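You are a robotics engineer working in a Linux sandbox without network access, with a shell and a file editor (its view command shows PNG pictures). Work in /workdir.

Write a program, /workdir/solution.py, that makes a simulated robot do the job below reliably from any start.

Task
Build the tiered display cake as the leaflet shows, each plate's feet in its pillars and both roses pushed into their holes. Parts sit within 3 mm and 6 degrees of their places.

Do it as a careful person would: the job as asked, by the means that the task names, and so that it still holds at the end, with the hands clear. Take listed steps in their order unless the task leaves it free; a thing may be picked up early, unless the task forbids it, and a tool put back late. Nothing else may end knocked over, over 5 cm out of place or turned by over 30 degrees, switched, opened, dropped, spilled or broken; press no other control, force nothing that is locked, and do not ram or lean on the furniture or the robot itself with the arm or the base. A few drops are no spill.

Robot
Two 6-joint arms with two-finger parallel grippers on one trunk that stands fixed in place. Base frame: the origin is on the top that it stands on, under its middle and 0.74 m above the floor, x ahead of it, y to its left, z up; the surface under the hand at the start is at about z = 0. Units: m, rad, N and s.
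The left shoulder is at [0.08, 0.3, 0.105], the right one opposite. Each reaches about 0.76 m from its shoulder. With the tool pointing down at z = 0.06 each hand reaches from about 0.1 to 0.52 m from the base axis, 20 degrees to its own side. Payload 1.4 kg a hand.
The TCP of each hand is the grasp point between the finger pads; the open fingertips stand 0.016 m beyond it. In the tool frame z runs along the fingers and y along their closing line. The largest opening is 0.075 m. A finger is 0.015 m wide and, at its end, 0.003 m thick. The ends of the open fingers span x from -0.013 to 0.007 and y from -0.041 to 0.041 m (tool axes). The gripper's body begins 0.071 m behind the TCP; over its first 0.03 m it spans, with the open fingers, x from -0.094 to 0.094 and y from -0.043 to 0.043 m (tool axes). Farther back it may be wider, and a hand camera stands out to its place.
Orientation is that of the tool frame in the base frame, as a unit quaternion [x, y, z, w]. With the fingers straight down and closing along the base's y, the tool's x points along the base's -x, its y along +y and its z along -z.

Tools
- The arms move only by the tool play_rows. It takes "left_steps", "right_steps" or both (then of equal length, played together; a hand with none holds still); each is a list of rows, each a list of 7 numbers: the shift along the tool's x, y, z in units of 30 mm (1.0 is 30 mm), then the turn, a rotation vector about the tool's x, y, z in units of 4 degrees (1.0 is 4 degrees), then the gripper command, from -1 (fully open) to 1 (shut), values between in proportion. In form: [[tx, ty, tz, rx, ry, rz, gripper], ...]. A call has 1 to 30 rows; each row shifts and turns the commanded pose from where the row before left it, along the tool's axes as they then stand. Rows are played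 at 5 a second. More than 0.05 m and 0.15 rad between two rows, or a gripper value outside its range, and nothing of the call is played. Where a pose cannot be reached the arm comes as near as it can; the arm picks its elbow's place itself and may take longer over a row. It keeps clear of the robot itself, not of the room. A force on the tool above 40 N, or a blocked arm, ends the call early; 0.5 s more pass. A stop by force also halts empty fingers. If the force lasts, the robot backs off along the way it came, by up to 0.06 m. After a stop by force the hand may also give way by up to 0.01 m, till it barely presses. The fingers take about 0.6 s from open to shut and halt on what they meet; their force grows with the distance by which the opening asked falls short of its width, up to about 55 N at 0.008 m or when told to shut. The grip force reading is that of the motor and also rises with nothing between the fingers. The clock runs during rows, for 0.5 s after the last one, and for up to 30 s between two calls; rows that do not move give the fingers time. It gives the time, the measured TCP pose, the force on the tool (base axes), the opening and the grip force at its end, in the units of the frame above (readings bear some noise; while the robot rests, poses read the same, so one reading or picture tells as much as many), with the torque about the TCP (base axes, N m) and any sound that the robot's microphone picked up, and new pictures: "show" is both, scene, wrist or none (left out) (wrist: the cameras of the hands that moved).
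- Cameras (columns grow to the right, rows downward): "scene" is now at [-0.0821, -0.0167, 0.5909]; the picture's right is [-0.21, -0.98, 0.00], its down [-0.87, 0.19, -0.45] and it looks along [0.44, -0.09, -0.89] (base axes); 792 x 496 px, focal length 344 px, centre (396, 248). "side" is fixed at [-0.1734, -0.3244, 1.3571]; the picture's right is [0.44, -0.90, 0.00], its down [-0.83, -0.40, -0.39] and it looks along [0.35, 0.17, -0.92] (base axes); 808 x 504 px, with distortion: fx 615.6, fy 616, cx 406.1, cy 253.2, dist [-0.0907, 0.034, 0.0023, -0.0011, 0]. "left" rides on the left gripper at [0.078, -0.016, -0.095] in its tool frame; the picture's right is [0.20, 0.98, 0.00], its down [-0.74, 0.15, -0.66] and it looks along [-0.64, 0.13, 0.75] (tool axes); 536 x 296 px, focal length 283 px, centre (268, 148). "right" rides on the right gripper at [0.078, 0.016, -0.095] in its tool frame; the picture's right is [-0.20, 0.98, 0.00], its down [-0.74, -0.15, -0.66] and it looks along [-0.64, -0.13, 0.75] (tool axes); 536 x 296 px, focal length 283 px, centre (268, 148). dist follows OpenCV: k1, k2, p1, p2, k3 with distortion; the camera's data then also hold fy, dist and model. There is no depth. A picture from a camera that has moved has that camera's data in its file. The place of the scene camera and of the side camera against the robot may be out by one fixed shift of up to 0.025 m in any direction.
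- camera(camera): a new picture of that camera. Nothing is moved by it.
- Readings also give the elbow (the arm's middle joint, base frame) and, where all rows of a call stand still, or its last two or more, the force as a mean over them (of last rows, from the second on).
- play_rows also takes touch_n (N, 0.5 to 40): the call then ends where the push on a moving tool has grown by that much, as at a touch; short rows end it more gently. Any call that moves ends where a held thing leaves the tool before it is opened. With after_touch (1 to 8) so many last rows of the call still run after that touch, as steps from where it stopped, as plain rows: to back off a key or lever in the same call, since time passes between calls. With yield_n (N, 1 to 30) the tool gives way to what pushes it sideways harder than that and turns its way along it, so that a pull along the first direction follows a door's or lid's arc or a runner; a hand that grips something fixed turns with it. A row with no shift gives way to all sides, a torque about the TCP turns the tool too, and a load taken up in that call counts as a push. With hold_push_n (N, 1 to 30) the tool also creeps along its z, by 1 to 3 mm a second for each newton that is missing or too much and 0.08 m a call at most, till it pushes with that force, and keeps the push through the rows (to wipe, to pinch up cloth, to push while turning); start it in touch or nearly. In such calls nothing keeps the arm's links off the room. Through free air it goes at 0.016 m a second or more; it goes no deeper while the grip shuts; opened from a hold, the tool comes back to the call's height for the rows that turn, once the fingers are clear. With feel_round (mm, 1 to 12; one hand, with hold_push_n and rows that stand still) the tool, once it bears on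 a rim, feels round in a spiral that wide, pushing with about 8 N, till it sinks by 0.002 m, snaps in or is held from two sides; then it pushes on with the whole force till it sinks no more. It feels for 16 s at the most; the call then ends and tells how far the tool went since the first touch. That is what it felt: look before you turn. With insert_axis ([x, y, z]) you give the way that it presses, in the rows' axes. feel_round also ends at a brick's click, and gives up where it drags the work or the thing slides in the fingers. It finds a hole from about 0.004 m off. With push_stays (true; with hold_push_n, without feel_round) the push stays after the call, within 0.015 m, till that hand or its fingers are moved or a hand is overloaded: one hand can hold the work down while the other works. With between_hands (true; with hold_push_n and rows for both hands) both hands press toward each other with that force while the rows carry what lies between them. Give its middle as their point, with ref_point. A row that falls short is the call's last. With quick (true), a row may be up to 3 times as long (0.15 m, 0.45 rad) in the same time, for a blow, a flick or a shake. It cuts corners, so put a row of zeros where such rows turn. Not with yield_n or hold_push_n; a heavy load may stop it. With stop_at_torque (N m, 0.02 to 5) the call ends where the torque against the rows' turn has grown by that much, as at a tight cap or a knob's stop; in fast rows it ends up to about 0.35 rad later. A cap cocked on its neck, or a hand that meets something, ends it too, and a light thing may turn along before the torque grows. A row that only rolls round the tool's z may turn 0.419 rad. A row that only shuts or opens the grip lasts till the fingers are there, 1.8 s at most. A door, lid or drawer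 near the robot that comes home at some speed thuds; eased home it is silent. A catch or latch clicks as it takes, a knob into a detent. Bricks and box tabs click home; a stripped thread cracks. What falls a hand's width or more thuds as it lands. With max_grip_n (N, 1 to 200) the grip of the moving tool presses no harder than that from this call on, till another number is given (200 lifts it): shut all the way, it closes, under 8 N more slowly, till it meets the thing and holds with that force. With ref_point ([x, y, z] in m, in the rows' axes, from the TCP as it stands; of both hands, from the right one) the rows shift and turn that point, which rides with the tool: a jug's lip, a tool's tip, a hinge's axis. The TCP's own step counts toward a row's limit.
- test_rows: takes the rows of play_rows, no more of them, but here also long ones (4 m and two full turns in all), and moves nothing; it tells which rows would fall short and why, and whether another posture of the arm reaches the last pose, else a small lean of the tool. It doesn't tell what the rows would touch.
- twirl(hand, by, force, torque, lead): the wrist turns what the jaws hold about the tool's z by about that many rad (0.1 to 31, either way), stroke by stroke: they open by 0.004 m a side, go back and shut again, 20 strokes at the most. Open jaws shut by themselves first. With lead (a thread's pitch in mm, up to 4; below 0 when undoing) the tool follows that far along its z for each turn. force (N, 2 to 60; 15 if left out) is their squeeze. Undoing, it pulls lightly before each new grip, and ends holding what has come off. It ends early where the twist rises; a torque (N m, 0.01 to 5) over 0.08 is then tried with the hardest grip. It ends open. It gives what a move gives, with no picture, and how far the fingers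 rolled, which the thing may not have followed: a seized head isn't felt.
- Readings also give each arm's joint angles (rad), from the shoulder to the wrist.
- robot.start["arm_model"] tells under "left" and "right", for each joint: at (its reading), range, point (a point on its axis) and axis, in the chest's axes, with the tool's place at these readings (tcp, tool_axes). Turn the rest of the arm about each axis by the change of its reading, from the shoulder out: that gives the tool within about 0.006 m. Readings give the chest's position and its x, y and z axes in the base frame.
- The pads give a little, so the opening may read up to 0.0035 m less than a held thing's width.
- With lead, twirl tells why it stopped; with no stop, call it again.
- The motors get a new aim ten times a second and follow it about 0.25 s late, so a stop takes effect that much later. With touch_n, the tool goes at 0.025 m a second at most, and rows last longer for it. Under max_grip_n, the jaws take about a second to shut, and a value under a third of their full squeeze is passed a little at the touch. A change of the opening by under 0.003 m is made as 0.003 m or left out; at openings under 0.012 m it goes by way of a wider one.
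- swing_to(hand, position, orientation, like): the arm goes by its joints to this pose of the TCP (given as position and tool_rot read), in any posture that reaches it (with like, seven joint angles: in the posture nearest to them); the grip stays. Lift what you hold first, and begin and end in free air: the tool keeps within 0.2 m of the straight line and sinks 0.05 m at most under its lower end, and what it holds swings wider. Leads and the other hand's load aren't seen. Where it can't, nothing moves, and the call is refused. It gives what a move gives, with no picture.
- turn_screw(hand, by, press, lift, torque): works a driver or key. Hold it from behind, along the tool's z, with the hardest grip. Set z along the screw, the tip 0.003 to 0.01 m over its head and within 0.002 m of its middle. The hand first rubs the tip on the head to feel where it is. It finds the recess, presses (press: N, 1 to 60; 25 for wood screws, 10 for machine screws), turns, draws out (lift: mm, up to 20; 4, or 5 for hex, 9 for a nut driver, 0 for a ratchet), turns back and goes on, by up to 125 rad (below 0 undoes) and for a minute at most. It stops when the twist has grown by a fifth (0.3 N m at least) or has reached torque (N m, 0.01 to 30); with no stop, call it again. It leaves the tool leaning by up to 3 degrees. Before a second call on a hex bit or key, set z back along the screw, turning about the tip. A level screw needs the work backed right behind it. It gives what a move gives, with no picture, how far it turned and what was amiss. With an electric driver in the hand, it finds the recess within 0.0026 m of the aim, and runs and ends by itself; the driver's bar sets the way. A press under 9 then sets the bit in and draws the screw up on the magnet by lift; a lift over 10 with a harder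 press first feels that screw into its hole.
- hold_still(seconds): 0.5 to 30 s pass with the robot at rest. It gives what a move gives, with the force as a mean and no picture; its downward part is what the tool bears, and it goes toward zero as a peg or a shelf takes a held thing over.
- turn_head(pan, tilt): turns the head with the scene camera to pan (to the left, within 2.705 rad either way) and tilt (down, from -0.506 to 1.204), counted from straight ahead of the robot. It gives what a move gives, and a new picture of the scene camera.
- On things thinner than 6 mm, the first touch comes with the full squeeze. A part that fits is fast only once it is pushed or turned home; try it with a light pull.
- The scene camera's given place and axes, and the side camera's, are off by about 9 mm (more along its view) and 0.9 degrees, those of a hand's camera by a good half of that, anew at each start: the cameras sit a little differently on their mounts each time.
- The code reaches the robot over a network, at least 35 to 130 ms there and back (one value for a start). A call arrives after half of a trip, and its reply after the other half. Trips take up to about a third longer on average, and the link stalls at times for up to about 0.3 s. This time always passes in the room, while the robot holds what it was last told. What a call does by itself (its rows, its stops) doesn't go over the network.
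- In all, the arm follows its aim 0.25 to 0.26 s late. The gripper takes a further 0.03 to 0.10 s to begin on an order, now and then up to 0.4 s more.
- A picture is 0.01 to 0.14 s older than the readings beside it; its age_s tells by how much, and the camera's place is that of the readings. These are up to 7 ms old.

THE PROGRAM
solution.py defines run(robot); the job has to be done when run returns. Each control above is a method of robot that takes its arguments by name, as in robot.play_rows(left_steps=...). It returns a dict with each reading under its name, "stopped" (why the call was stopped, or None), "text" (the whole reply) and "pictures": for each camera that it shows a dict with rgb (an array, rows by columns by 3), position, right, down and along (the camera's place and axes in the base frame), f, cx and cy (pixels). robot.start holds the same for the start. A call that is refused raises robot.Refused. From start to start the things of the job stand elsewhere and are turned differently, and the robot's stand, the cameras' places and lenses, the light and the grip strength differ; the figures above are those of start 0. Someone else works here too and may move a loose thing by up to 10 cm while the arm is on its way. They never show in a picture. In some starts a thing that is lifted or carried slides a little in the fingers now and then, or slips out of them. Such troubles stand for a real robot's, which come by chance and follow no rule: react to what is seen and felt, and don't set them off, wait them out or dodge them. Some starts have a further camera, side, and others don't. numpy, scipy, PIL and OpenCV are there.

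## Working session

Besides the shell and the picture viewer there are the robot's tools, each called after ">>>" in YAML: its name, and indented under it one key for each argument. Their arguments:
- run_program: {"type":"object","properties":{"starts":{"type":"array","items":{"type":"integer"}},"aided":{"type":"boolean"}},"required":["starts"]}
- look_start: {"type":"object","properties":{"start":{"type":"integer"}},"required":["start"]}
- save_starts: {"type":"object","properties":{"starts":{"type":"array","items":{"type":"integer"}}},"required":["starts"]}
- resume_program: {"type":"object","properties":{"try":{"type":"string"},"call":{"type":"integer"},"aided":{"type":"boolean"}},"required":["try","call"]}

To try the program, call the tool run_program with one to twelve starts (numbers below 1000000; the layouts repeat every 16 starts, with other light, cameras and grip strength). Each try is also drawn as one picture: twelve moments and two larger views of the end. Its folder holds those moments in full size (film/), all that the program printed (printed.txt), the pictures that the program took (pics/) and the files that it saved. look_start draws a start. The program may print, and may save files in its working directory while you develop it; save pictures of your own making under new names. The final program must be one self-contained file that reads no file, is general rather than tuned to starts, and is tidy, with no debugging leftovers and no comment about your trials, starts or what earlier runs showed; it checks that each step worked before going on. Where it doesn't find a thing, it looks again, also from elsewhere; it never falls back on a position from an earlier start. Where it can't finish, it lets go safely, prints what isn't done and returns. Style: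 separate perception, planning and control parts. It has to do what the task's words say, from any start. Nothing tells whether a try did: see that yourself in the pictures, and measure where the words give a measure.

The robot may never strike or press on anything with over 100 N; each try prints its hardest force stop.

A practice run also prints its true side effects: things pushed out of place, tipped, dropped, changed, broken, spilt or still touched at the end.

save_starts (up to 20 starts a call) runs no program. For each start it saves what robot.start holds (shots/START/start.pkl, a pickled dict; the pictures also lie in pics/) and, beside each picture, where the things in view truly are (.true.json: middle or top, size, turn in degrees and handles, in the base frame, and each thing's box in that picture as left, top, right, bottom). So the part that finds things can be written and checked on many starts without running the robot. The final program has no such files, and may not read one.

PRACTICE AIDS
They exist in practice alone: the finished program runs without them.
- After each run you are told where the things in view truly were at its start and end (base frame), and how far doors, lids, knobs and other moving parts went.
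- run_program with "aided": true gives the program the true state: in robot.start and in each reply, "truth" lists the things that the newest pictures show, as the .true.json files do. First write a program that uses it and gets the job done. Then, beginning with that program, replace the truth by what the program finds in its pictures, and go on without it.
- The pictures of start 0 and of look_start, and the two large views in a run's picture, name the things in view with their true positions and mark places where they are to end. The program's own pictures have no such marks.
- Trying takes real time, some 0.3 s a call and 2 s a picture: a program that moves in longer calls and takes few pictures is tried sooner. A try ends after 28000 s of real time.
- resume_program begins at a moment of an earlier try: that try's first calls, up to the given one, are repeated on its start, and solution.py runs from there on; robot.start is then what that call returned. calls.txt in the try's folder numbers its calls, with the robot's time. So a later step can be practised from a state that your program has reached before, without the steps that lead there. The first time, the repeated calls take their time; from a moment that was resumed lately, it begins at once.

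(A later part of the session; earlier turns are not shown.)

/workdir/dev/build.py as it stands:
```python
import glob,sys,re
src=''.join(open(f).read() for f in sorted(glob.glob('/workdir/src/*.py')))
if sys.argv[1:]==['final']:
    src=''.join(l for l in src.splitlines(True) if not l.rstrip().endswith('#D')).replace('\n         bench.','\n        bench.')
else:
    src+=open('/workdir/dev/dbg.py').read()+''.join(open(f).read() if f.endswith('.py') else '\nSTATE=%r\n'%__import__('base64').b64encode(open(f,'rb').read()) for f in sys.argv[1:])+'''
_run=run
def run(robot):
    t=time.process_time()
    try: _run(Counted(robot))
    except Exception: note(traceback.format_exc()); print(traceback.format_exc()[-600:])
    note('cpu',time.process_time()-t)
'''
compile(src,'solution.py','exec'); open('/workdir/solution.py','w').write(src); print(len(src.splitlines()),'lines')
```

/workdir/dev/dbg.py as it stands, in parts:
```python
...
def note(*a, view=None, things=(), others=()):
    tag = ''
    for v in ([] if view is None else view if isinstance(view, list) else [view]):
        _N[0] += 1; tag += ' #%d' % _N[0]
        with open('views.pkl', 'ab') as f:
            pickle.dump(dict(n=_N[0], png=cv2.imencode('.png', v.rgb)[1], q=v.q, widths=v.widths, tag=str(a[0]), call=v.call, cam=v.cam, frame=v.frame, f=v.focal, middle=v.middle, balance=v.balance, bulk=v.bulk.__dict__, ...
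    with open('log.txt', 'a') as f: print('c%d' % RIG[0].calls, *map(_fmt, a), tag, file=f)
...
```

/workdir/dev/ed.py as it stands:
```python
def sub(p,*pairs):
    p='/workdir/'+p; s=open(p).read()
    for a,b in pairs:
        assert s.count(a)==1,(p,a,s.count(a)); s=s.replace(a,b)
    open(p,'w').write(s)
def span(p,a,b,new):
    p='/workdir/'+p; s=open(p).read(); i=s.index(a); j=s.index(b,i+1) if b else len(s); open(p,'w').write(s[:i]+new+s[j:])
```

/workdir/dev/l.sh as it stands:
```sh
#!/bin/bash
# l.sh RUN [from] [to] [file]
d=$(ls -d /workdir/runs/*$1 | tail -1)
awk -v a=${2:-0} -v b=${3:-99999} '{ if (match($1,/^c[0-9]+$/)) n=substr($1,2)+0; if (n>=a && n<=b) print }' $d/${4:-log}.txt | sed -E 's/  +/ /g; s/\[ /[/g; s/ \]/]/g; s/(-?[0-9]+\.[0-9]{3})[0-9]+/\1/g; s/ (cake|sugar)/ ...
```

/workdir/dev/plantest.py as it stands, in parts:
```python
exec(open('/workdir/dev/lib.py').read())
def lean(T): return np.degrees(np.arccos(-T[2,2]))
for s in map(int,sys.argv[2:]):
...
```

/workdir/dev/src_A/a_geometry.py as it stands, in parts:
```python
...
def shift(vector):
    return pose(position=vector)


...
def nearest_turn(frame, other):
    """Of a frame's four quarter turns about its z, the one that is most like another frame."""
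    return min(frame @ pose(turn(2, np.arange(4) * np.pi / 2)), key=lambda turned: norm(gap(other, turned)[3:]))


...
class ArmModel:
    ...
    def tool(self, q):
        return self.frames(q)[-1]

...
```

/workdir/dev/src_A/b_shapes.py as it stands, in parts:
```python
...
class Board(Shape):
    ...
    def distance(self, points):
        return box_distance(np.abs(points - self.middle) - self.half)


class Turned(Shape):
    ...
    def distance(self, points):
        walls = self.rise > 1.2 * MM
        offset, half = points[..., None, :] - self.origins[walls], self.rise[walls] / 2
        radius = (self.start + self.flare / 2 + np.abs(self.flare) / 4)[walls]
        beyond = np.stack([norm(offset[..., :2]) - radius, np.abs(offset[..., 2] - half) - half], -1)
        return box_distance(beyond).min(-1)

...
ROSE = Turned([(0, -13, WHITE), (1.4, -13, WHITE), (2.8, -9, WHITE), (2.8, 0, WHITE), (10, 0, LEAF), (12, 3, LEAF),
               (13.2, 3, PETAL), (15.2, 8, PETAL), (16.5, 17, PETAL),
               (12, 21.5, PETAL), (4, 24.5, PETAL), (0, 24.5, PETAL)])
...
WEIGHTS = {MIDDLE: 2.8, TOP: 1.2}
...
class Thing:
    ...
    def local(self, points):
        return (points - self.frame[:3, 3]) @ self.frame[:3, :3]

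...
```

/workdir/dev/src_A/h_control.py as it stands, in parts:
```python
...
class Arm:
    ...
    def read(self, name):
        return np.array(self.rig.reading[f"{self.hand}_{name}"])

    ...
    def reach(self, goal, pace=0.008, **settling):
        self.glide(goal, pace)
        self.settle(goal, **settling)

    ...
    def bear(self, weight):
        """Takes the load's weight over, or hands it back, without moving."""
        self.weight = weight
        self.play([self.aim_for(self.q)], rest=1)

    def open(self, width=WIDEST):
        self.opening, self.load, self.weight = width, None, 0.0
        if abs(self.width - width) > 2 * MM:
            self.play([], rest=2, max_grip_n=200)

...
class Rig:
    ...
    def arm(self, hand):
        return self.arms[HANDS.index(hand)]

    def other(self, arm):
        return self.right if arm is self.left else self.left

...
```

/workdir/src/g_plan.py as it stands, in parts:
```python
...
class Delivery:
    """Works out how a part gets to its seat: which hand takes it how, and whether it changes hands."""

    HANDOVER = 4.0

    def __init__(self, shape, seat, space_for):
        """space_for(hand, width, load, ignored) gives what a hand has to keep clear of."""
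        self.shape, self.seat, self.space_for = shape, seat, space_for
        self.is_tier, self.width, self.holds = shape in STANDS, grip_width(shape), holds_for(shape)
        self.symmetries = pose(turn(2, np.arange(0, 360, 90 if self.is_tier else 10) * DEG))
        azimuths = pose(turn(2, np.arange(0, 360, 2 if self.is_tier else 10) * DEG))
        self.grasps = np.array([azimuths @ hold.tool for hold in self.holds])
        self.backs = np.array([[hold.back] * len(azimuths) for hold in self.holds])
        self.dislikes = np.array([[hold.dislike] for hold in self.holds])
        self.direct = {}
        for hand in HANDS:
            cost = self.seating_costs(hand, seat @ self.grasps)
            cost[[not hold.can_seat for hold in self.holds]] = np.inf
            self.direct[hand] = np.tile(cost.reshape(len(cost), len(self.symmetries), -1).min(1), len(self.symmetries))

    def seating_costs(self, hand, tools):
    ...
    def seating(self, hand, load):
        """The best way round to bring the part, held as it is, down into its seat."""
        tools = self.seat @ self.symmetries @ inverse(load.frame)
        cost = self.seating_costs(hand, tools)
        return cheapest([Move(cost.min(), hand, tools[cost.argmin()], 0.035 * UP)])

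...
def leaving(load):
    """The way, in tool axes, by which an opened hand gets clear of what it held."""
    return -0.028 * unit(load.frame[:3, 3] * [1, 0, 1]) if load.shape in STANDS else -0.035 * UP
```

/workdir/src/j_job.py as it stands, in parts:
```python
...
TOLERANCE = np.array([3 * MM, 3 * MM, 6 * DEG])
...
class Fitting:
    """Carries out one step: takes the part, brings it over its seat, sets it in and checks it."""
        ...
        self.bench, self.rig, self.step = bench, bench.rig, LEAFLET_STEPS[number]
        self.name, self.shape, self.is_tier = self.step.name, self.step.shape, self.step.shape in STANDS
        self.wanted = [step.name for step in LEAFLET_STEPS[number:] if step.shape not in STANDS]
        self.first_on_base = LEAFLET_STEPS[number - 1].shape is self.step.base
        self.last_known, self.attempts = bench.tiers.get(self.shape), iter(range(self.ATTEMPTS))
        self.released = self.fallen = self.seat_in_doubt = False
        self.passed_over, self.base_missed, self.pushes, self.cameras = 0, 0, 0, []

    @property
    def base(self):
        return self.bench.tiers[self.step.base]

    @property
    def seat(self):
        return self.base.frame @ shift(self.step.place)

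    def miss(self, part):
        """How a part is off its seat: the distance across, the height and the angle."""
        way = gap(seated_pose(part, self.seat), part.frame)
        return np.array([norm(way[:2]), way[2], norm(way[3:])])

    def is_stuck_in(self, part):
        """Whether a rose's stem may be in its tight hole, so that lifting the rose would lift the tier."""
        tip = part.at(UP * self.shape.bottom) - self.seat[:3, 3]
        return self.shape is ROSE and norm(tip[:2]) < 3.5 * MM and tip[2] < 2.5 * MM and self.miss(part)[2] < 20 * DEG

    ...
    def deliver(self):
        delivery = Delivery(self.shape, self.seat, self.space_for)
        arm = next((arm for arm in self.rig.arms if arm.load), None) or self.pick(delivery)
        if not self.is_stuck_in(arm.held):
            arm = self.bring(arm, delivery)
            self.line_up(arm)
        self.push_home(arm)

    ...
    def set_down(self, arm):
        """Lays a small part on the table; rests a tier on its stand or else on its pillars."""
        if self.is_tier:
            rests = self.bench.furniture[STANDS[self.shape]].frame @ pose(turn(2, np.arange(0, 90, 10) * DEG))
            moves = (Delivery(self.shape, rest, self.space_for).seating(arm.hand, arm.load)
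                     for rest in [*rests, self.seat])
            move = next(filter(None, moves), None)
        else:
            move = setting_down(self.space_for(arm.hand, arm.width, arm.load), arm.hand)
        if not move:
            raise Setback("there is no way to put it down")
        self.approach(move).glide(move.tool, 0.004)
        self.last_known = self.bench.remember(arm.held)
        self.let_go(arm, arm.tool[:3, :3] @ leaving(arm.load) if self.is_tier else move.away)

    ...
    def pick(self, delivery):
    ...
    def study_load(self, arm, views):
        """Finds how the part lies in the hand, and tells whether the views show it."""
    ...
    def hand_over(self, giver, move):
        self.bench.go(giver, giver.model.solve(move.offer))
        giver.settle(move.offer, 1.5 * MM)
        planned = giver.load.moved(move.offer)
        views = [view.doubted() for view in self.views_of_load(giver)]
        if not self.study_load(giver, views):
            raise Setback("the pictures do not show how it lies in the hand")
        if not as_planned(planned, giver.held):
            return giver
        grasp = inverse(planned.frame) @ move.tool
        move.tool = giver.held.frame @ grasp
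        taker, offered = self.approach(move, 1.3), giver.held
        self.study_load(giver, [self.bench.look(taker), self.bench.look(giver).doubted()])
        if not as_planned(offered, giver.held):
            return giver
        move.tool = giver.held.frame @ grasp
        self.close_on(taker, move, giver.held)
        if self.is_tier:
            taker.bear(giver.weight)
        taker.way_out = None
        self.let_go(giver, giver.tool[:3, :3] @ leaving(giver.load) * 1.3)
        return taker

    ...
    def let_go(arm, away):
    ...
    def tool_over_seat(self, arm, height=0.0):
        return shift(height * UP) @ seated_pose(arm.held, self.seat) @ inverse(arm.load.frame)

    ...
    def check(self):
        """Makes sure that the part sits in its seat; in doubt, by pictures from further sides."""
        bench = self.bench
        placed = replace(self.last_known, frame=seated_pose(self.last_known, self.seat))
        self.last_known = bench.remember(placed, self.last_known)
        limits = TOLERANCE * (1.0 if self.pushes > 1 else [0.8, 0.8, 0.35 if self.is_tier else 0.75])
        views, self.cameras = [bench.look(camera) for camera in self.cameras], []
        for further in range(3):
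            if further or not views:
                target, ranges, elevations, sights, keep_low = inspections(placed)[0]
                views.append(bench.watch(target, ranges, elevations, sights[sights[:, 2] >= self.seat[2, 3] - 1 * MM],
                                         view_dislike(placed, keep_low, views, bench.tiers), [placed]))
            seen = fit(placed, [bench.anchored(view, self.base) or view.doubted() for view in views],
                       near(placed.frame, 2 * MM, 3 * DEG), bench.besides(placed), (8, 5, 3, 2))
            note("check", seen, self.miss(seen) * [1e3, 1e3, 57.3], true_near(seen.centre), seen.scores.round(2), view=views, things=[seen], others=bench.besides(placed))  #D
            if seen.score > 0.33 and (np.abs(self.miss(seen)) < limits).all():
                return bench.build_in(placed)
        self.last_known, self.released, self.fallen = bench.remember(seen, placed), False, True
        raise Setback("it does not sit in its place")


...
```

```bash
cd /workdir && W=190 dev/l.sh 040_start49 455 485 log; W=210 dev/l.sh 040_start49 464 485 trace; W=210 dev/l.sh 040_start49 296 308 trace;  W=170 dev/l.sh 040_start61 66 150 log
```

```text
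c458 hover <short pillar [.427 .039 .008] tilt 92.0 az 142 s .68> .624 None #123
c465 closing [-.487 -.207 .089 .103 .083 -.131] 
c466 gripped .015 
c467 onward left 1.73 False [.939 .004 -.343] [.282 -.171 .199] 
c474 anchor .78 [-.314 -.817 -.384 -.006 -.169 -.092] 
c474 anchor .734 [.586 -.081 .508 .152 -.022 -.009] 
c474 held <short pillar [.290 -.172 .208] tilt 6.2 az 85 s .60> [1.054 -3.068 -1.571 -5.927 .459 .017] None [.61 .57] #124 #125
c482 anchor .688 [.365 .052 .675 .131 .052 .018] 
c482 anchor .83 [-.240 -1.084 -.087 -.02 -.336 -.152] 
c482 held <short pillar [.304 -.171 .193] tilt 33.4 az 179 s .83> [22.024 -.431 3.432 .596 -33.253 -3.219] None [.63 .88] #126 #127
c484 anchor .795 [-.254 -1.092 -.075 -.036 -.327 -.128] 
c484 anchor .679 [.370 .009 .670 .109 .077 .013] 
c484 held <short pillar [.305 -.171 .191] tilt 33.0 az 180 s .81> [.427 .176 -1.262 .325 .378 .242] None [.88 .59] #128 #129
c484 aimed 29.1 33 
c484 SETBACK a straight move of the left arm leaves its reach 
c485 onward right 5.26 True [.296 .725 -.621] [.292 .108 .166] 
c464 left glide [407. 55.1 15.9] lead [3.8 -2.4 2.5 -.5 -.8 .2] q [-35. 27. 97. 35. -1. 2.] [. . -.4 -.5 .1 -.2] F [.5 .6 .7] w .034
c465 left settle [408.3 54.5 15.6] lead [5.1 -3.5 4.4 -.5 -1.1 -.3] q [-35. 27. 97. 34. -1. 2.] [-.1 . -.9 -.3 .1 .3] F [-2.7 1.8 .7] w .034
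c466 left grip [408.8 54.6 15.7] lead [4.6 -3.5 4.3 -.6 -1. -.1] q [-35. 27. 97. 34. -1. 3.] [-.1 -.1 -.7 -.5 . .1] F [.3 .7 .3] w .015
c467 left glide [401. 57.9 51.1] lead [2.9 -3.2 11.5 -1. -1.3 -.] q [-35. 24. 93. 42. -1. 3.] [-.1 -1. -.8 .2 -. -.1] F [.5 .8 -2.9] w .015
c468 right travel [280.5 -387.4 269.5] lead [.1 -2.9 4.8 -.6 -1.2 -.5] q [-24. -30. 101. 65. 6. -5.] [-.7 -.4 -.3 -.6 .1 -.1] F [. .2 1.1] w .074
c470 left travel [284.7 -171.5 233.] lead [-2.2 .2 6. -.8 -.8 -.1] q [-84. 44. 53. 67. 68. 107.] [-.3 -.6 .3 -.7 .7 .1] F [-.8 -3.8 1.8] w .015
c471 left settle [283.6 -170.8 232.4] lead [-3.3 .3 11.9 -1.9 -.8 -.3] q [-84. 44. 54. 67. 69. 107.] [-.4 -1.3 .3 -1.3 .6 .3] F [.7 6.1 -2.] w .015
c472 left settle [281.3 -171.1 234.] lead [-2. -.1 10.8 -1.7 -.5 -.2] q [-84. 44. 54. 66. 69. 107.] [-.2 -.9 -.4 -.7 .3 .2] F [.6 .1 -.1] w .015
c475 left glide [281.5 -172.9 227.] lead [-2.2 .1 6.8 -1. -.5 -.1] q [-84. 47. 51. 71. 71. 108.] [-.3 -.5 -.2 -.2 .4 -.2] F [-1.5 -8. 1.8] w .015
c476 left settle [280.9 -170.6 218.7] lead [-2. -.1 12.5 -2. -.2 -.1] q [-84. 46. 53. 70. 70. 107.] [-.2 -.6 -1.6 .7 .1 -.5] F [.8 -2.4 .4] w .015
c477 left settle [280.4 -171.4 230.6] lead [-1.1 -1.6 4.8 -.7 -.6 -.3] q [-84. 47. 50. 73. 70. 107.] [-.2 -.3 -.2 -.9 .5 .6] F [. 2.5 -.7] w .015
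c478 left settle [280.4 -172.2 224.7] lead [.5 -.3 7.6 -1.1 -.6 -.] q [-84. 47. 51. 71. 70. 107.] [. -.5 -.4 -.7 .5 .5] F [-1.4 -5.8 1.5] w .015
c479 left glide [280.5 -173.2 214.3] lead [1.2 .7 11.1 -1.4 -.5 .2] q [-84. 46. 54. 69. 70. 108.] [.1 -.5 -1.1 .1 .4 .1] F [-.5 -2.2 1.3] w .015
c480 left settle [280.6 -172.5 217.3] lead [1.7 1.7 13.2 -1.6 -.4 .5] q [-84. 46. 54. 69. 70. 108.] [.2 -.2 -2.4 1.6 .3 -.8] F [-.9 -2.2 .6] w .015
c485 left glide [282.6 -171.6 235.7] lead [1.6 2.6 8.9 -1.7 -. .3] q [-84. 45. 52. 68. 70. 106.] [.2 -.8 -.5 . -.1 -.4] F [. 1.5 -1.] w .015
c296 left open [214.6 134.2 131.4] lead [.4 -1.6 4.9 -.7 -.3 -.] q [-84. -28. 139. 61. 67. -103.] [-.1 -.2 -.8 .4 .3 -.1] F [1. .7 .6] w .026
c298 left travel [407.5 255.4 141.1] lead [.9 -.6 3.6 .5 -1.1 .3] q [21. 16. 155. -87. -60. -97.] [-.2 -.5 -.1 -.3 .5 .3] F [.4 .7 .1] w .026
c301 left glide [394.9 237.1 141.6] lead [.3 -1.7 3.8 . -.6 .] q [18. 14. 160. -89. -56. -97.] [-.4 -.6 -. -.1 .4 -.2] F [-1.3 1.9 -.1] w .026
c302 left settle [393.8 234.8 135.8] lead [.4 -1.2 4.1 .2 -1. -.1] q [18. 15. 160. -88. -57. -97.] [-.3 -.3 -.2 -.7 .2 -.2] F [2.5 1.6 -4.2] w .026
c303 left settle [394.6 235.6 141.3] lead [2.4 1.2 6. .4 -1.4 .3] q [18. 14. 160. -90. -56. -97.] [. -.7 -.6 -.1 .3 .] F [-.6 -.5 -2.3] w .026
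c304 left settle [394.6 235.3 140.7] lead [1.7 1.1 4.3 .3 -1.4 .] q [18. 14. 160. -88. -56. -96.] [.1 . -.5 -1. -.1 -.2] F [.8 -.7 -.9] w .026
c305 left settle [394.9 235.4 140.6] lead [1.5 1.4 3. -. -.8 .1] q [18. 14. 160. -89. -56. -96.] [.2 .3 -.5 -1.1 -.1 -.6] F [-.9 -1.4 1.3] w .026
c306 left settle [395. 235.6 140.6] lead [.7 1.4 1.7 -.1 -.7 -.] q [18. 14. 160. -88. -56. -97.] [.3 .7 -.3 -1.6 -.3 -.7] F [.5 -.3 .3] w .026
c307 left settle [394.9 235.5 138.6] lead [.6 1.7 3.1 -. -.8 -.] q [18. 15. 160. -89. -56. -97.] [.3 .2 -.3 -1.1 -.3 -.6] F [. -.1 -.1] w .026
c308 left glide [406.5 255.4 140.3] lead [2.6 1.2 3.8 .3 -1.1 -.2] q [21. 16. 156. -87. -59. -96.] [.1 .3 -.9 -.8 -.2 -.3] F [1.6 -.1 -3.1] w .026
c66 overview < [.29 -.167 .039] tilt .8 az -20 s .86> [< [.550 .025 .133] tilt 30.0 az 4 s .89> < [.311 .134 .011] tilt .0 az -43 s .76>] 
c67 stock [<pink rose [.406 .187 .011] tilt 64.4 az -9 s .75> <red rose [.420 .346 .012] tilt 54.5 az -121 s .94> <tall pillar [.125 .163 .030] tilt .2 az -53 s .67> <tal
c67 checkpoint 0 pink rose 
c69 stock [<pink rose [.398 .185 .017] tilt 83.2 az -3 s .70> <red rose [.414 .344 .012] tilt 54.6 az -150 s .68> <tall pillar [.291 .309 .027] tilt 2.1 az 105 s .67>] #3
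c71 located <pink rose [.398 .185 .017] tilt 83.2 az -3 s .70> <pink rose [.398 .185 .015] tilt 83.9 az -3 s .64> None #31 #32
c71 pick left 6.78 .049 [.587 -.03 -.808] [-.866 -. .5 .009 -. -.002] 
c75 hover <pink rose [.397 .186 .016] tilt 83.8 az -3 s .53> .464 None #33
c79 closing [.257 -.183 .013 -.259 .241 .111] 
c80 gripped .032 
c81 onward right 6.56 True [.355 .752 -.553] [.168 .043 .134] 
c90 held <pink rose [.175 .054 .126] tilt 57.5 az -139 s .22> [.053 -.266 -.496 -4.692 3.782 -1.752] None [.15 .36 .26] #34 #35 #36
c90 SETBACK the pictures do not show how it lies in the hand 
c90 onward right 6.56 True [.355 .752 -.553] [.168 .043 .134] 
c98 held <pink rose [.175 .055 .126] tilt 57.3 az -139 s .22> [.391 .489 -.539 -4.819 3.786 -1.913] None [.17 .32 .24] #37 #38 #39
c98 SETBACK the pictures do not show how it lies in the hand 
c98 onward right 6.56 True [.355 .752 -.553] [.168 .043 .134] 
c105 held <pink rose [.175 .053 .126] tilt 59.6 az -139 s .25> [.079 -1.214 -.219 -3.271 2.359 -1.558] None [.16 .33 .41] #40 #41 #42
c110 held <pink rose [.179 .060 .124] tilt 63.1 az -136 s .25> [4.010 7.544 -2.047 3.191 -1.882 2.039] None [.1 .28] #43 #44
c115 closing [.314 -.698 -.637 -.202 .066 -.288] 
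c116 gripped .032 
c118 onward right 1.26 False [-.063 .338 -.938] [.312 -.153 .084] 
c125 anchor .945 [1.506 -.028 .515 -.030 -.033 .121] 
c125 anchor .615 [.04 .148 .169 -.035 -.027 .019] 
c125 anchor .625 [.038 .091 -.433 -.004 .211 .045] 
c125 held <pink rose [.311 -.152 .104] tilt 2.9 az -176 s .54> [-.041 -1.574 .006 .495 -2.278 .014] None [.52 .55 .56] #45 #46 #47
c129 anchor .638 [-.028 .139 -.410 .024 .224 .039] 
c129 anchor .865 [1.410 .348 .459 .055 -.059 .086] 
c129 held <pink rose [.311 -.150 .09] tilt 3.9 az 121 s .51> [.402 -.506 .205 -3.354 -2.293 .175] None [.57 .48] #48 #49
c129 aimed 1.35 3.92 
c135 anchor .628 [-.004 .138 -.420 .002 .243 .036] 
c135 anchor .905 [1.500 -.168 .421 .023 .062 .055] 
c135 held <pink rose [.311 -.150 .090] tilt 2.7 az -76 s .54> [-.470 .567 -.029 2.370 .602 -.124] None [.59 .52] #50 #51
c135 aimed .963 2.66 
c144 anchor .624 [-.099 .219 -.390 .004 .233 .036] 
c144 anchor .872 [1.478 -.162 .645 -.052 -.028 .017] 
c144 held <pink rose [.311 -.150 .091] tilt 1.1 az -52 s .53> [.046 .105 -.264 .996 .619 -.057] None [.56 .52] #52 #53
c144 aimed .993 1.12 
c147 lowered .005 [.704 -.408 -5.895 -.152 .154 .181] 
c148 pressed 4 .005 [.911 -.325 -5.845 .155 .194 .026] 
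c149 pressed 8 .005 [.823 -.247 -5.027 .079 .423 .028] 
c150 pressed 12 .002 [.699 .163 -2.718 .329 .231 -.171] 
```

```bash
cd /workdir && cat dev/show.py; ls runs/040_start61/; python3 dev/show.py 040_start61 34 35 36 42 43 44
```

```text
exec(open('/workdir/dev/lib.py').read())
a=[x for x in sys.argv[2:] if '=' not in x]; o=dict(x.split('=') for x in sys.argv[2:] if '=' in x)
R=records(sys.argv[1]); ims=[]
for n in a:
    for k in ([int(n)] if n.isdigit() else [k for k in R if R[k]['tag']==n]):
        x=R[k]; im=draw(recview(x),[] if 'raw' in o else unpack(x['things']),int(o.get('s',2)),unpack(x['others']),'mask' in o,int(o.get('crop',0))); cv2.putText(im,f"{k} {x['tag']} {x['cam']}",(3,14),0,.5,(255,255,0)); ims.append(im)
mont(ims,int(o.get('cols',2)),scale=float(o.get('z',1)))
calls.txt
film
film.png
log.txt
pics
printed.txt
solution.py
state_0067.pkl
state_0157.pkl
state_0188.pkl
state_0223.pkl
state_0270.pkl
state_0309.pkl
state_0380.pkl
state_0425.pkl
state_0467.pkl
state_0516.pkl
state_0610.pkl
state_0649.pkl
trace.txt
views.pkl
```

```bash
cd /workdir && python3 dev/show.py 040_start61 34 35 36 42 43 44 crop=150 s=3 cols=3
```

```text
(no output)
```

View /tmp/z.png

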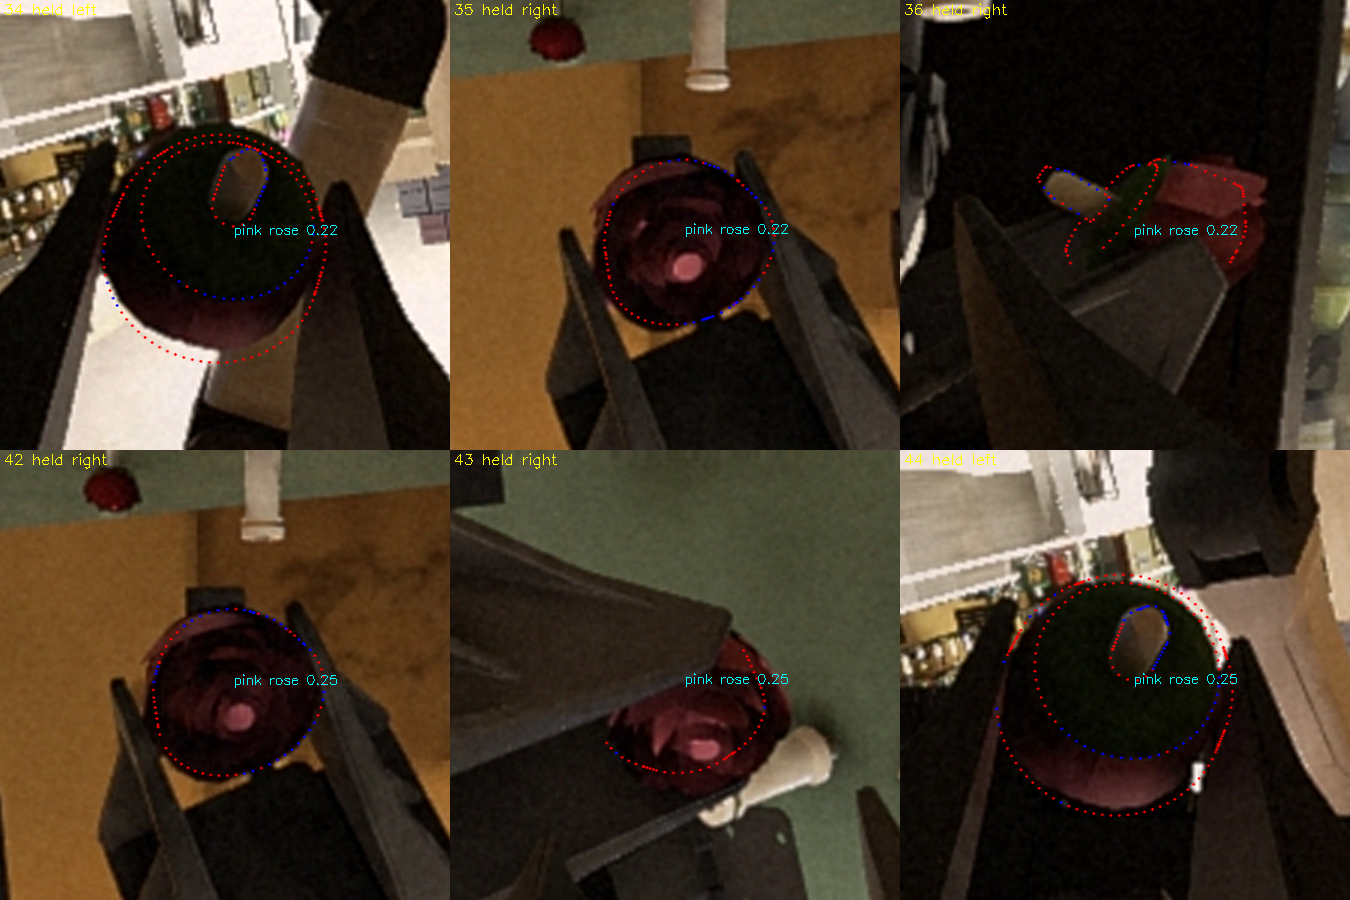

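```bash
cd /workdir && cat > /tmp/e.py <<'EOF'
exec(open('/workdir/dev/ed.py').read())
sub('src/j_job.py',
('''        if not self.study_load(giver, views):
''','''        if not self.study_load(giver, views):
            giver.model.shunned.append(giver.q)
'''),
('''        limits = TOLERANCE * (1.0 if self.pushes > 1 else [0.8, 0.8, 0.35 if self.is_tier else 0.75])
''',''),
('(np.abs(self.miss(seen)) < limits)','(np.abs(self.miss(seen)) < self.limits)'),
('''    def is_stuck_in(self, part):''','''    @property
    def limits(self):
        """The miss that is let pass: less than the tolerance, as long as another try may do better."""
        if self.shape is ROSE:
            return TOLERANCE * np.minimum(np.array([0.8, 0.4, 0.75]) + 0.2 * max(self.pushes - 1, 0), 1.0)
        return TOLERANCE * [0.8, 0.8, 0.35 if self.is_tier else 0.75]

    def is_stuck_in(self, part):'''),
('''        if self.is_tier:
            arm.bear(WEIGHTS''','''        if self.is_tier:
            bench.loose = [other for other in bench.loose if self.shape.distance(part.local(other.centre)) > 0.01]
            arm.bear(WEIGHTS'''))
EOF
python3 /tmp/e.py
sed -e 's/^def lean/_o=Delivery.__init__\nimport inspect,textwrap\nexec(textwrap.dedent(inspect.getsource(_o)).replace("90 if self.is_tier","360 if self.is_tier")); Delivery.__init__=__init__\ndef lean/' dev/plantest.py > /tmp/pt2.py; python3 /tmp/pt2.py "cake tier" 0 3 5 6 7 13; python3 dev/plantest.py "cake tier" 0 3 5 6 7 13
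```

```text
layout 0 -0.15
  middle cake  [ 0.29 -0.4 ] pick right 7.3 lean 87 az 10 b 90 | over 4.3 at [0.37 0.13 0.16] yy -1.0 zz -0.4 b 90 | seat left 0.0 lean 90 4.7s
  top cake tie [ 0.455 -0.405] pick right 2.4 lean 87 az 36 b 90 | seat right 0.1 lean 87 2.8s
layout 3 -0.2
  middle cake  [ 0.29 -0.45] pick right 7.0 lean 87 az 4 b 90 | over 4.2 at [0.37 0.15 0.14] yy -1.0 zz -0.3 b 75 | seat left 0.0 lean 90 4.2s
  top cake tie [ 0.455 -0.455] pick right 3.4 lean 87 az 36 b 90 | seat right 0.1 lean 87 2.4s
layout 5 -0.25
  middle cake  [ 0.29 -0.5 ] pick right 6.5 lean 87 az -2 b 90 | over 4.3 at [0.32 0.12 0.15] yy 1.0 zz -0.4 b 75 | seat left 0.0 lean 90 4.0s
  top cake tie [ 0.455 -0.505] pick right 4.4 lean 87 az 32 b 90 | seat right 0.1 lean 87 2.2s
layout 6 -0.2
  middle cake  [ 0.29 -0.45] pick right 7.1 lean 87 az 4 b 90 | over 4.4 at [0.37 0.06 0.17] yy -1.0 zz -0.3 b -60 | seat left 0.0 lean 90 4.3s
  top cake tie [ 0.455 -0.455] pick right 3.4 lean 87 az 36 b 90 | seat right 0.1 lean 87 2.4s
layout 7 -0.05
  middle cake  [ 0.29 -0.3 ] pick right 7.6 lean 87 az 32 b 90 | over 4.2 at [ 0.44 -0.26  0.13] yy -1.0 zz -0.4 b 75 | seat left 0.0 lean 90 4.3s
  top cake tie [ 0.455 -0.305] pick right 2.0 lean 87 az 42 b 75 | seat right 0.0 lean 87 3.5s
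layout 13 -0.15
  middle cake  [ 0.29 -0.4 ] pick right 7.4 lean 87 az 10 b 90 | over 4.5 at [0.41 0.12 0.19] yy -1.0 zz -0.5 b -45 | seat left 0.0 lean 90 4.4s
  top cake tie [ 0.455 -0.405] pick right 2.4 lean 87 az 36 b 90 | seat right 0.1 lean 87 2.8s
layout 0 -0.15
  middle cake  [ 0.29 -0.4 ] pick right 7.2 lean 87 az 10 b 90 | over 4.3 at [0.33 0.14 0.16] yy -1.0 zz -0.9 b 75 | seat left 0.0 lean 90 5.1s
  top cake tie [ 0.455 -0.405] pick right 2.4 lean 87 az 36 b 90 | seat right 0.1 lean 87 3.0s
layout 3 -0.2
  middle cake  [ 0.29 -0.45] pick right 7.0 lean 87 az 4 b 90 | over 4.2 at [0.37 0.15 0.14] yy -1.0 zz -0.3 b 90 | seat left 0.0 lean 90 4.6s
  top cake tie [ 0.455 -0.455] pick right 3.4 lean 87 az 36 b 90 | seat right 0.1 lean 87 2.6s
layout 5 -0.25
  middle cake  [ 0.29 -0.5 ] pick right 6.5 lean 87 az -2 b 90 | over 4.2 at [0.34 0.17 0.14] yy -1.0 zz -0.3 b 90 | seat left 0.0 lean 90 4.2s
  top cake tie [ 0.455 -0.505] pick right 4.4 lean 87 az 32 b 90 | seat right 0.1 lean 87 2.4s
layout 6 -0.2
  middle cake  [ 0.29 -0.45] pick right 7.4 lean 87 az 4 b 90 | over 4.7 at [0.33 0.14 0.15] yy -1.0 zz -0.4 b 90 | seat left 0.0 lean 90 4.5s
  top cake tie [ 0.455 -0.455] pick right 3.4 lean 87 az 36 b 90 | seat right 0.1 lean 87 2.6s
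layout 7 -0.05
  middle cake  [ 0.29 -0.3 ] pick right 7.6 lean 87 az 32 b 90 | over 4.2 at [ 0.44 -0.26  0.13] yy -1.0 zz -0.4 b 75 | seat left 0.0 lean 90 4.6s
  top cake tie [ 0.455 -0.305] pick right 2.0 lean 87 az 42 b 75 | seat right 0.0 lean 87 3.7s
layout 13 -0.15
  middle cake  [ 0.29 -0.4 ] pick right 7.3 lean 87 az 10 b 90 | over 4.4 at [0.38 0.1  0.17] yy 1.0 zz -0.4 b -60 | seat left 0.0 lean 90 4.6s
  top cake tie [ 0.455 -0.405] pick right 2.4 lean 87 az 36 b 90 | seat right 0.1 lean 87 3.0s
```

```bash
cd /workdir && cat > /tmp/e.py <<'EOF'
exec(open('/workdir/dev/ed.py').read())
sub('src/g_plan.py',
('''        self.direct = {}
''','''        self.direct, self.turned = {}, self.QUARTER_TURN * self.is_tier
'''),
('''    HANDOVER = 4.0
''','''    # What it costs to change hands, and to seat a tier facing another way than it did.
    HANDOVER, QUARTER_TURN = 4.0, 1.0
'''),
('''            self.direct[hand] = np.tile(cost.reshape(len(cost), len(self.symmetries), -1).min(1), len(self.symmetries))
''','''            any_way = np.tile(cost.reshape(len(cost), len(self.symmetries), -1).min(1), len(self.symmetries))
            self.direct[hand] = np.minimum(cost, any_way + self.turned)
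'''),
('''        cost = self.seating_costs(hand, tools)
        return cheapest''','''        cost = self.seating_costs(hand, tools) + self.turned * (np.arange(len(tools)) > 0)
        return cheapest'''))
sub('src/j_job.py',
('''        delivery = Delivery(self.shape, self.seat, self.space_for)
''','''        seat = nearest_turn(self.seat, self.last_known.frame) if self.is_tier else self.seat
        delivery = Delivery(self.shape, seat, self.space_for)
'''))
EOF
python3 /tmp/e.py; python3 dev/plantest.py "middle cake tier" 0 3 5 6 7 13; cat src/e_calibrate.py | sed -n '/^def end_to_end/,$p'; grep -h -A8 "checkpoint 5" runs/039_start44/log.txt | cut -c1-200; W=200 dev/l.sh 039_start44 325 345 trace
```

```text
layout 0 -0.15
  middle cake  [ 0.29 -0.4 ] pick right 7.3 lean 87 az 10 b 90 | over 4.3 at [0.37 0.13 0.16] yy -1.0 zz -0.4 b 90 | seat left 0.0 lean 90 4.8s
layout 3 -0.2
  middle cake  [ 0.29 -0.45] pick right 7.0 lean 87 az 4 b 90 | over 4.2 at [0.37 0.15 0.14] yy -1.0 zz -0.3 b 75 | seat left 0.0 lean 90 4.5s
layout 5 -0.25
  middle cake  [ 0.29 -0.5 ] pick right 6.5 lean 87 az -2 b 90 | over 4.3 at [0.32 0.12 0.15] yy 1.0 zz -0.4 b 75 | seat left 0.0 lean 90 3.9s
layout 6 -0.2
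  middle cake  [ 0.29 -0.45] pick right 7.1 lean 87 az 4 b 90 | over 4.4 at [0.37 0.06 0.17] yy -1.0 zz -0.3 b -60 | seat left 0.0 lean 90 4.2s
layout 7 -0.05
  middle cake  [ 0.29 -0.3 ] pick right 7.6 lean 87 az 32 b 90 | over 4.2 at [ 0.44 -0.26  0.13] yy -1.0 zz -0.4 b 90 | seat left 0.0 lean 90 4.4s
layout 13 -0.15
  middle cake  [ 0.29 -0.4 ] pick right 7.4 lean 87 az 10 b 90 | over 4.5 at [0.41 0.12 0.19] yy -1.0 zz -0.5 b -45 | seat left 0.0 lean 90 4.5s
def end_to_end(load):
    return load.shape in (TALL, SHORT) and abs(load.axis[1]) > 0.7


def between_pads(load):
    """A small part as closing fingers leave it: centred between them and squared up by them."""
    axis = unit(load.axis * ([0, 1, 0] if end_to_end(load) else [1, 0, 1]))
    turned = rot(np.cross(load.axis, axis)) @ load.frame[:3, :3]
    return replace(load, frame=pose(turned, load.centre * [1, 0, 1]) @ shift(-load.shape.middle))


def likely_slips(part, tool, views, others, swivels):
    """For each swivel of a part between the pads, the slide along them at which the views' colours suit it best."""
    slides = MM * np.c_[tuple(grid(range(-12, 13, 2), [-1.5, 0, 1.5], range(-16, 25, 2)))] @ tool[:3, :3].T
    for swivel in swivels:
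        turned, marks = part.moved(tool @ pose(turn(1, swivel)) @ inverse(tool)), -200 * norm(slides)
        for view in views:
            outline = Outline(turned, view, others, spacing=5)
            step = max(1.6, 1.2 * MM / view.pixel_size(part.centre))
            marks += (outline.agreement(view.project(outline.points[:, None] + slides), step) - 0.2).sum(0)
        yield replace(turned.moved(shift(slides[marks.argmax()])), score=marks.max())


def find_held(part, tool, views, others):
    """The pose of a part in a hand, where it may have slid or swivelled."""
    is_tier = part.shape in STANDS
    spread = (2 * MM, 2 * DEG) if is_tier else (MM * np.array([2, 1.5, 2]), DEG * np.array([2, 4, 2]), tool[:3, :3])

    def refined(guess):
        return fit(guess, views, near(guess.frame, *spread), others, (8, 5, 3, 2))

    guesses = sorted(likely_slips(part, tool, views, others, np.linspace(-1, 1, 11) * (15 if is_tier else 35) * DEG),
                     key=lambda guess: -guess.score)
    unmoved, slipped = refined(part), max(map(refined, guesses[:4]), key=lambda thing: thing.support)
    plainer = slipped.support > 1.1 * unmoved.support + 5 and slipped.score > unmoved.score
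    return slipped if plainer and (slipped.scores > 0.3).sum() >= (1 if is_tier else 2) else unmoved


def find_fingertips(views, model, width):
    """The pixels of both fingertips: the ends of what is dark in all of a hand's pictures."""
    zoom, camera = 4, views[0].placed(model.mount)
    light = np.mean([view.colour[..., 1] for view in views], 0)
    around = cv2.blur(cv2.morphologyEx(light, cv2.MORPH_CLOSE, np.ones((45, 45), np.uint8)), (9, 9))
    dark = cv2.resize(light / around, None, fx=zoom, fy=zoom) < 0.56
    pixels = (np.stack(np.meshgrid(*map(np.arange, dark.shape[::-1])), -1) + 0.5) / zoom - 0.5
    expected = camera.project(model.fingertips(width))
    across = unit(expected[0] - expected[1])
    upward, tips = np.array([across[1], -across[0]]), []
    for guess in expected:
        labels, count = ndimage.label(dark & (norm(pixels - guess) < 50))
        if not count:
            return None
        finger = pixels[labels == 1 + np.argmax(np.bincount(labels.ravel())[1:])]
        height = finger @ upward
        tips.append(finger[height > height.max() - 2].mean(0) + upward)
    return np.array(tips)


class Calibration:
    """Finds the errors of each arm's readings and camera mount from its pictures of the tiers, which stand level."""

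    SPREAD = np.r_[[20 * MM] * 3, DEG * np.array([0.4, 1.5, 0.4, 0.3, 0.6, 0.3, 3, 2, 2]),
                   [5 * MM] * 3, [0.5 * DEG] * 3, [0.4] * 3]

    def __init__(self, models, homes):
        """homes: for each arm, a read pose at which the read position is nearly true."""
        self.models, self.homes, self.mounts = models, homes, [model.mount for model in models]
        self.reset()

    def reset(self):
        self.first_guesses, self.marks, self.tips = {}, {}, {}
        self.sightings = {model: [] for model in self.models}
        self.values = np.zeros(len(self.models) * len(self.SPREAD))
        self.errors(self.values)

    def mark(self, tier):
        self.first_guesses[tier.shape] = self.marks[tier.shape] = tier
        self.values = np.r_[self.values, 0, 0, 0]

    def add(self, model, read_pose, lag, view, tier):
        to_camera = np.kron(np.eye(2), view.frame[:3, :3].T)
        covariance = to_camera @ tier.covariance @ to_camera.T + np.diag(np.repeat([0.4 * MM, 0.1 * DEG], 3) ** 2)
        self.sightings[model].append(
            (read_pose, lag, tier.shape, inverse(view.frame) @ tier.frame,
             np.linalg.inv(np.linalg.cholesky(covariance))))

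    def errors(self, values):
        """Applies the values to the models, and tells how badly they then explain what was seen."""
        of_arms, of_marks = np.split(values, [len(self.models) * len(self.SPREAD)])
        for tier, (x, y, yaw) in zip(self.first_guesses.values(), 0.03 * of_marks.reshape(-1, 3)):
            self.marks[tier.shape] = replace(tier, frame=nudge(tier.frame, np.r_[x, y, 0, 0, 0, yaw]))
        errors = []
        for model, home, mount, x in zip(self.models, self.homes, self.mounts,
                                         of_arms.reshape(len(self.models), -1) * self.SPREAD):
            model.skew, model.mount = nudge(home, x[:6]) @ inverse(home), nudge(mount, x[12:18])
            model.offsets, model.softness = x[6:12], 1 + x[18:]
            errors.append(gap(home, model.tool(model.true_joints(model.motors(home))))[:3] / (2 * MM))
            if self.sightings[model]:
                read_poses, lags, shapes, seen, scale = map(np.array, zip(*self.sightings[model]))
                cameras = model.tool(model.true_joints(np.nan_to_num(model.motors(read_poses)) + lags)) @ model.mount
                expected = inverse(cameras) @ np.array([self.marks[shape].frame for shape in shapes])
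                errors += list(np.einsum("nij,nj->ni", scale, gap(seen, expected)))
            if model in self.tips:
                view, width, pixels = self.tips[model]
                errors += list((view.placed(model.mount).project(model.fingertips(width)) - pixels) / 0.7)
        return np.r_[values, 3 * np.arcsinh(np.concatenate(errors) / 3)]

    def solve(self):
        self.values = least_squares(self.errors, self.values, ftol=1e-3).x
        return float(np.sqrt(np.mean(self.errors(self.values)[len(self.values):] ** 2)))
c326 checkpoint 5 middle tier 
c330 tier located < [ 0.2893 -0.3979  0.0626] tilt 0.0 az -17 s 0.77> TRUE middle cake tier [0.29, -0.4, 0.063] tilt 0 yaw -90.0  #95
c330 stock []  #96
c330 pick right 8.56 0.026 [ 0.9837  0.172  -0.0529] [-0.      0.9986 -0.0523  0.074  -0.002   0.0001] 
c337 hover < [ 0.2893 -0.3978  0.0628] tilt 0.1 az -42 s 0.76> 0.753 TRUE middle cake tier [0.29, -0.4, 0.063] tilt 0 yaw -90.0  #97
c343 closing [-0.1066 -0.381   0.5422  0.0222 -0.0518  0.0584] 
c344 gripped 0.0036 
c346 onward left 4.3 True [ 0.4659 -0.8848  0.    ] [0.4642 0.168  0.161 ] 
c348 !! play_rows stopped in row 7 (right hand): the held thing left the tool; the commanded pose is now the measured one [heard: thud] 
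c327 left travel [279.4 390.6 273.3] lead [1.1 -.3 1. .4 -.8 -.] q [25. -30. 100. 65. -6. 6.] [-.3 -.5 .5 -.9 .3 -.2] F [.1 .9 .3] w .029
c329 right travel [283.8 -354.7 140.6] lead [-.4 -2.4 1.9 -. .6 -.3] q [27. -4. 127. 74. -48. -64.] [-.7 -.1 -.4 .6 .2 -.6] F [-.3 .5 .7] w .074
c331 right open [282.4 -356. 139.7] lead [1. -1.1 2.8 .1 -.3 .1] q [26. -3. 127. 75. -47. -64.] [-.3 -.5 -.3 . -.2 -.6] F [. -.1 -.5] w .026
c333 right travel [307.9 -499. 42.2] lead [-.2 -1.6 4.2 -.9 -.6 .2] q [-71. 34. 149. -72. 80. 70.] [-.1 -.4 -.2 -1.3 .4 .8] F [-.7 -1.5 -.4] w .026
c334 right settle [306.4 -498. 48.2] lead [.4 -2.5 2.7 -.7 -.5 .2] q [-71. 33. 149. -74. 81. 71.] [-.1 .1 -.6 -1.3 .4 .9] F [-.5 .2 .6] w .026
c335 right settle [306.8 -498.6 41.3] lead [1.3 -2.4 4. -.9 -.9 .3] q [-71. 33. 149. -70. 81. 69.] [.1 .6 -.5 -3.8 .4 2.6] F [-.4 -.5 .1] w .026
c336 right settle [307.1 -499.1 45.1] lead [.7 -.7 2.3 -.5 -.5 .4] q [-71. 34. 149. -74. 81. 72.] [.1 .4 -.3 -2.3 .4 1.5] F [-.2 -.6 -.2] w .026
c338 right glide [304.1 -485.4 44.1] lead [1.6 -1.2 3.6 -1.2 -.4 -.] q [-71. 34. 152. -78. 81. 73.] [.2 -.7 -.1 -.7 -.3 .2] F [.3 -.6 -1.4] w .026
c339 right glide [301.7 -471.3 45.6] lead [1.9 -.7 1.7 -1.2 -.3 .2] q [-71. 33. 156. -81. 80. 73.] [.4 -.4 -.2 -.3 -.2 -.4] F [1.2 .6 -1.4] w .026
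c340 right settle [301.8 -470.2 42.] lead [1.9 -.9 2.5 -1.1 -.6 .5] q [-70. 33. 155. -79. 80. 71.] [.4 .2 -.5 -1.9 .2 .9] F [1.1 .5 -.6] w .026
c341 right settle [302.4 -471.2 45.3] lead [1.6 -.2 1. -.6 -.2 -.] q [-70. 33. 155. -82. 80. 73.] [.3 .1 -. -1.3 -.3 .6] F [-.1 -.2 -.7] w .026
c342 right settle [302.5 -471.2 46.6] lead [.9 -.7 -.3 -.5 -. .] q [-70. 33. 156. -82. 80. 74.] [.1 -. -.2 .2 -.1 -.5] F [-.7 -.6 .7] w .026
c343 right settle [302.1 -470.4 43.6] lead [.9 -1.2 .7 -.6 -.3 .3] q [-70. 33. 156. -81. 80. 73.] [.1 .1 -.5 -.3 .2 .] F [-.7 .6 .6] w .026
c344 right grip [302. -470.1 45.5] lead [1. -1.4 -1.2 -1. .2 -.1] q [-70. 34. 155. -84. 80. 75.] [.1 -.8 -.3 2.6 -.3 -2.4] F [-.1 .8 2.5] w .003
c345 right bear [301.8 -469.9 46.7] lead [.2 .5 2.4 .6 -.6 .6] q [-70. 32. 155. -79. 81. 73.] [.1 1.4 -.2 -4.3 .7 3.6] F [-1.1 -.5 1.3] w .003
```

```bash
cd /workdir && ls dev; ls runs/040_start48/*.pkl; cat > dev/hack_askew.py <<'EOF'

_restore = restore
def restore(bench, done):
    bench, done = _restore(bench, done)
    f = Fitting(bench, done - 1); was = bench.tiers[f.shape]
    arm = f.pick(Delivery(f.shape, f.seat, f.space_for))
    arm.reach(shift([0.003, -0.006, 0]) @ f.tool_over_seat(arm, 0.008), 0.004)
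    f.let_go(arm, arm.tool[:3, :3] @ leaving(arm.load))
    bench.tiers[f.shape] = was
    note('HACK done')
    return bench, done
EOF
python3 dev/build.py $(ls runs/040_start48/state*.pkl | tail -1) dev/hack_askew.py
```

```text
base.py
build.py
cal1.py
cal2.py
cal3.py
cal4.py
cal5.py
cal6.py
dbg.py
dry.py
ed.py
final_A.py
heldset.py
kin.py
l.sh
lib.py
mont.py
names.py
p1.py
p2.py
p3.py
p4.py
plantest.py
rigat.py
s.sh
show.py
src_036
src_A
src_prewrap
stack.py
wrap.py
x1.py
x2.py
x3.py
x4.py
x5.py
x6.py
x7.py
x8.py
runs/040_start48/state_0070.pkl
runs/040_start48/state_0124.pkl
runs/040_start48/state_0163.pkl
runs/040_start48/state_0208.pkl
runs/040_start48/state_0251.pkl
runs/040_start48/state_0284.pkl
runs/040_start48/state_0358.pkl
runs/040_start48/state_0402.pkl
runs/040_start48/state_0456.pkl
runs/040_start48/state_0520.pkl
runs/040_start48/state_0567.pkl
runs/040_start48/state_0610.pkl
runs/040_start48/views.pkl
2490 lines
```

>>> resume_program:
  try: "runs/040_start48"
  call: 610
  aided: true

```text
start 48: the program ran to its end; ended at 1160 s after 4 calls; force stops 0; side effects: none; picture: runs/041_start48/film.png
truly, at the start (base frame, m): middle cake tier middle [0.29, -0.4, 0.063], turned -90.0 degrees; top cake tier middle [0.455, -0.405, 0.06], turned -90.0 degrees; tall pillar middle [0.188, 0.064, 0.032], turned -111.0 degrees; short pillar middle [0.136, -0.097, 0.009], turned 26.0 degrees; tall pillar middle [0.113, 0.194, 0.032], turned 49.0 degrees; short pillar middle [0.217, 0.174, 0.009], turned 101.0 degrees; tall pillar middle [0.445, 0.234, 0.032], turned -107.0 degrees; short pillar middle [0.495, -0.13, 0.009], turned -177.0 degrees; tall pillar middle [0.214, 0.11, 0.032], turned 165.0 degrees; short pillar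 middle [0.412, 0.027, 0.009], turned 133.0 degrees; pink sugar rose middle [0.467, -0.037, 0.019], turned 66.0 degrees; red sugar rose middle [0.439, 0.167, 0.019], turned 26.0 degrees; bottom cake tier middle [0.31, -0.15, 0.032], turned -90.0 degrees; leaflet middle [0.606, 0.101, 0.133], turned -89.0 degrees
truly, at the end (base frame, m): middle cake tier middle [0.309, -0.15, 0.135], turned -90.0 degrees; top cake tier middle [0.309, -0.15, 0.22], turned -90.0 degrees; tall pillar middle [0.273, -0.187, 0.083], turned -30.0 degrees; short pillar middle [0.331, -0.172, 0.176], turned 170.0 degrees; tall pillar middle [0.347, -0.187, 0.083], turned -40.0 degrees; short pillar middle [0.287, -0.172, 0.176], turned 14.0 degrees; tall pillar middle [0.347, -0.113, 0.083], turned -155.0 degrees; short pillar middle [0.287, -0.129, 0.176], turned 34.0 degrees; tall pillar middle [0.273, -0.113, 0.083], turned -155.0 degrees; short pillar middle [0.331, -0.129, 0.176], turned -11.0 degrees; pink sugar rose middle [0.31, -0.151, 0.07], turned 177.0 degrees; red sugar rose middle [0.439, 0.167, 0.019], turned 26.0 degrees; bottom cake tier middle [0.31, -0.15, 0.032], turned -90.0 degrees; leaflet middle [0.606, 0.101, 0.133], turned -89.0 degrees
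Traceback (most recent call last):
  File "solution.py", line 2488, in run
    try: _run(Counted(robot))
         ~~~~^^^^^^^^^^^^^^^^
  File "solution.py", line 2390, in run
    bench, done = restore(bench, done)  #D
                  ~~~~~~~^^^^^^^^^^^^^
  File "solution.py", line 2478, in restore
    arm = f.pick(Delivery(f.shape, f.seat, f.space_for))
  File "solution.py", line 2186, in pick
    raise Setback("no hand can take it where it lies")
<run_path>.Setback: no hand can take it where it lies
```

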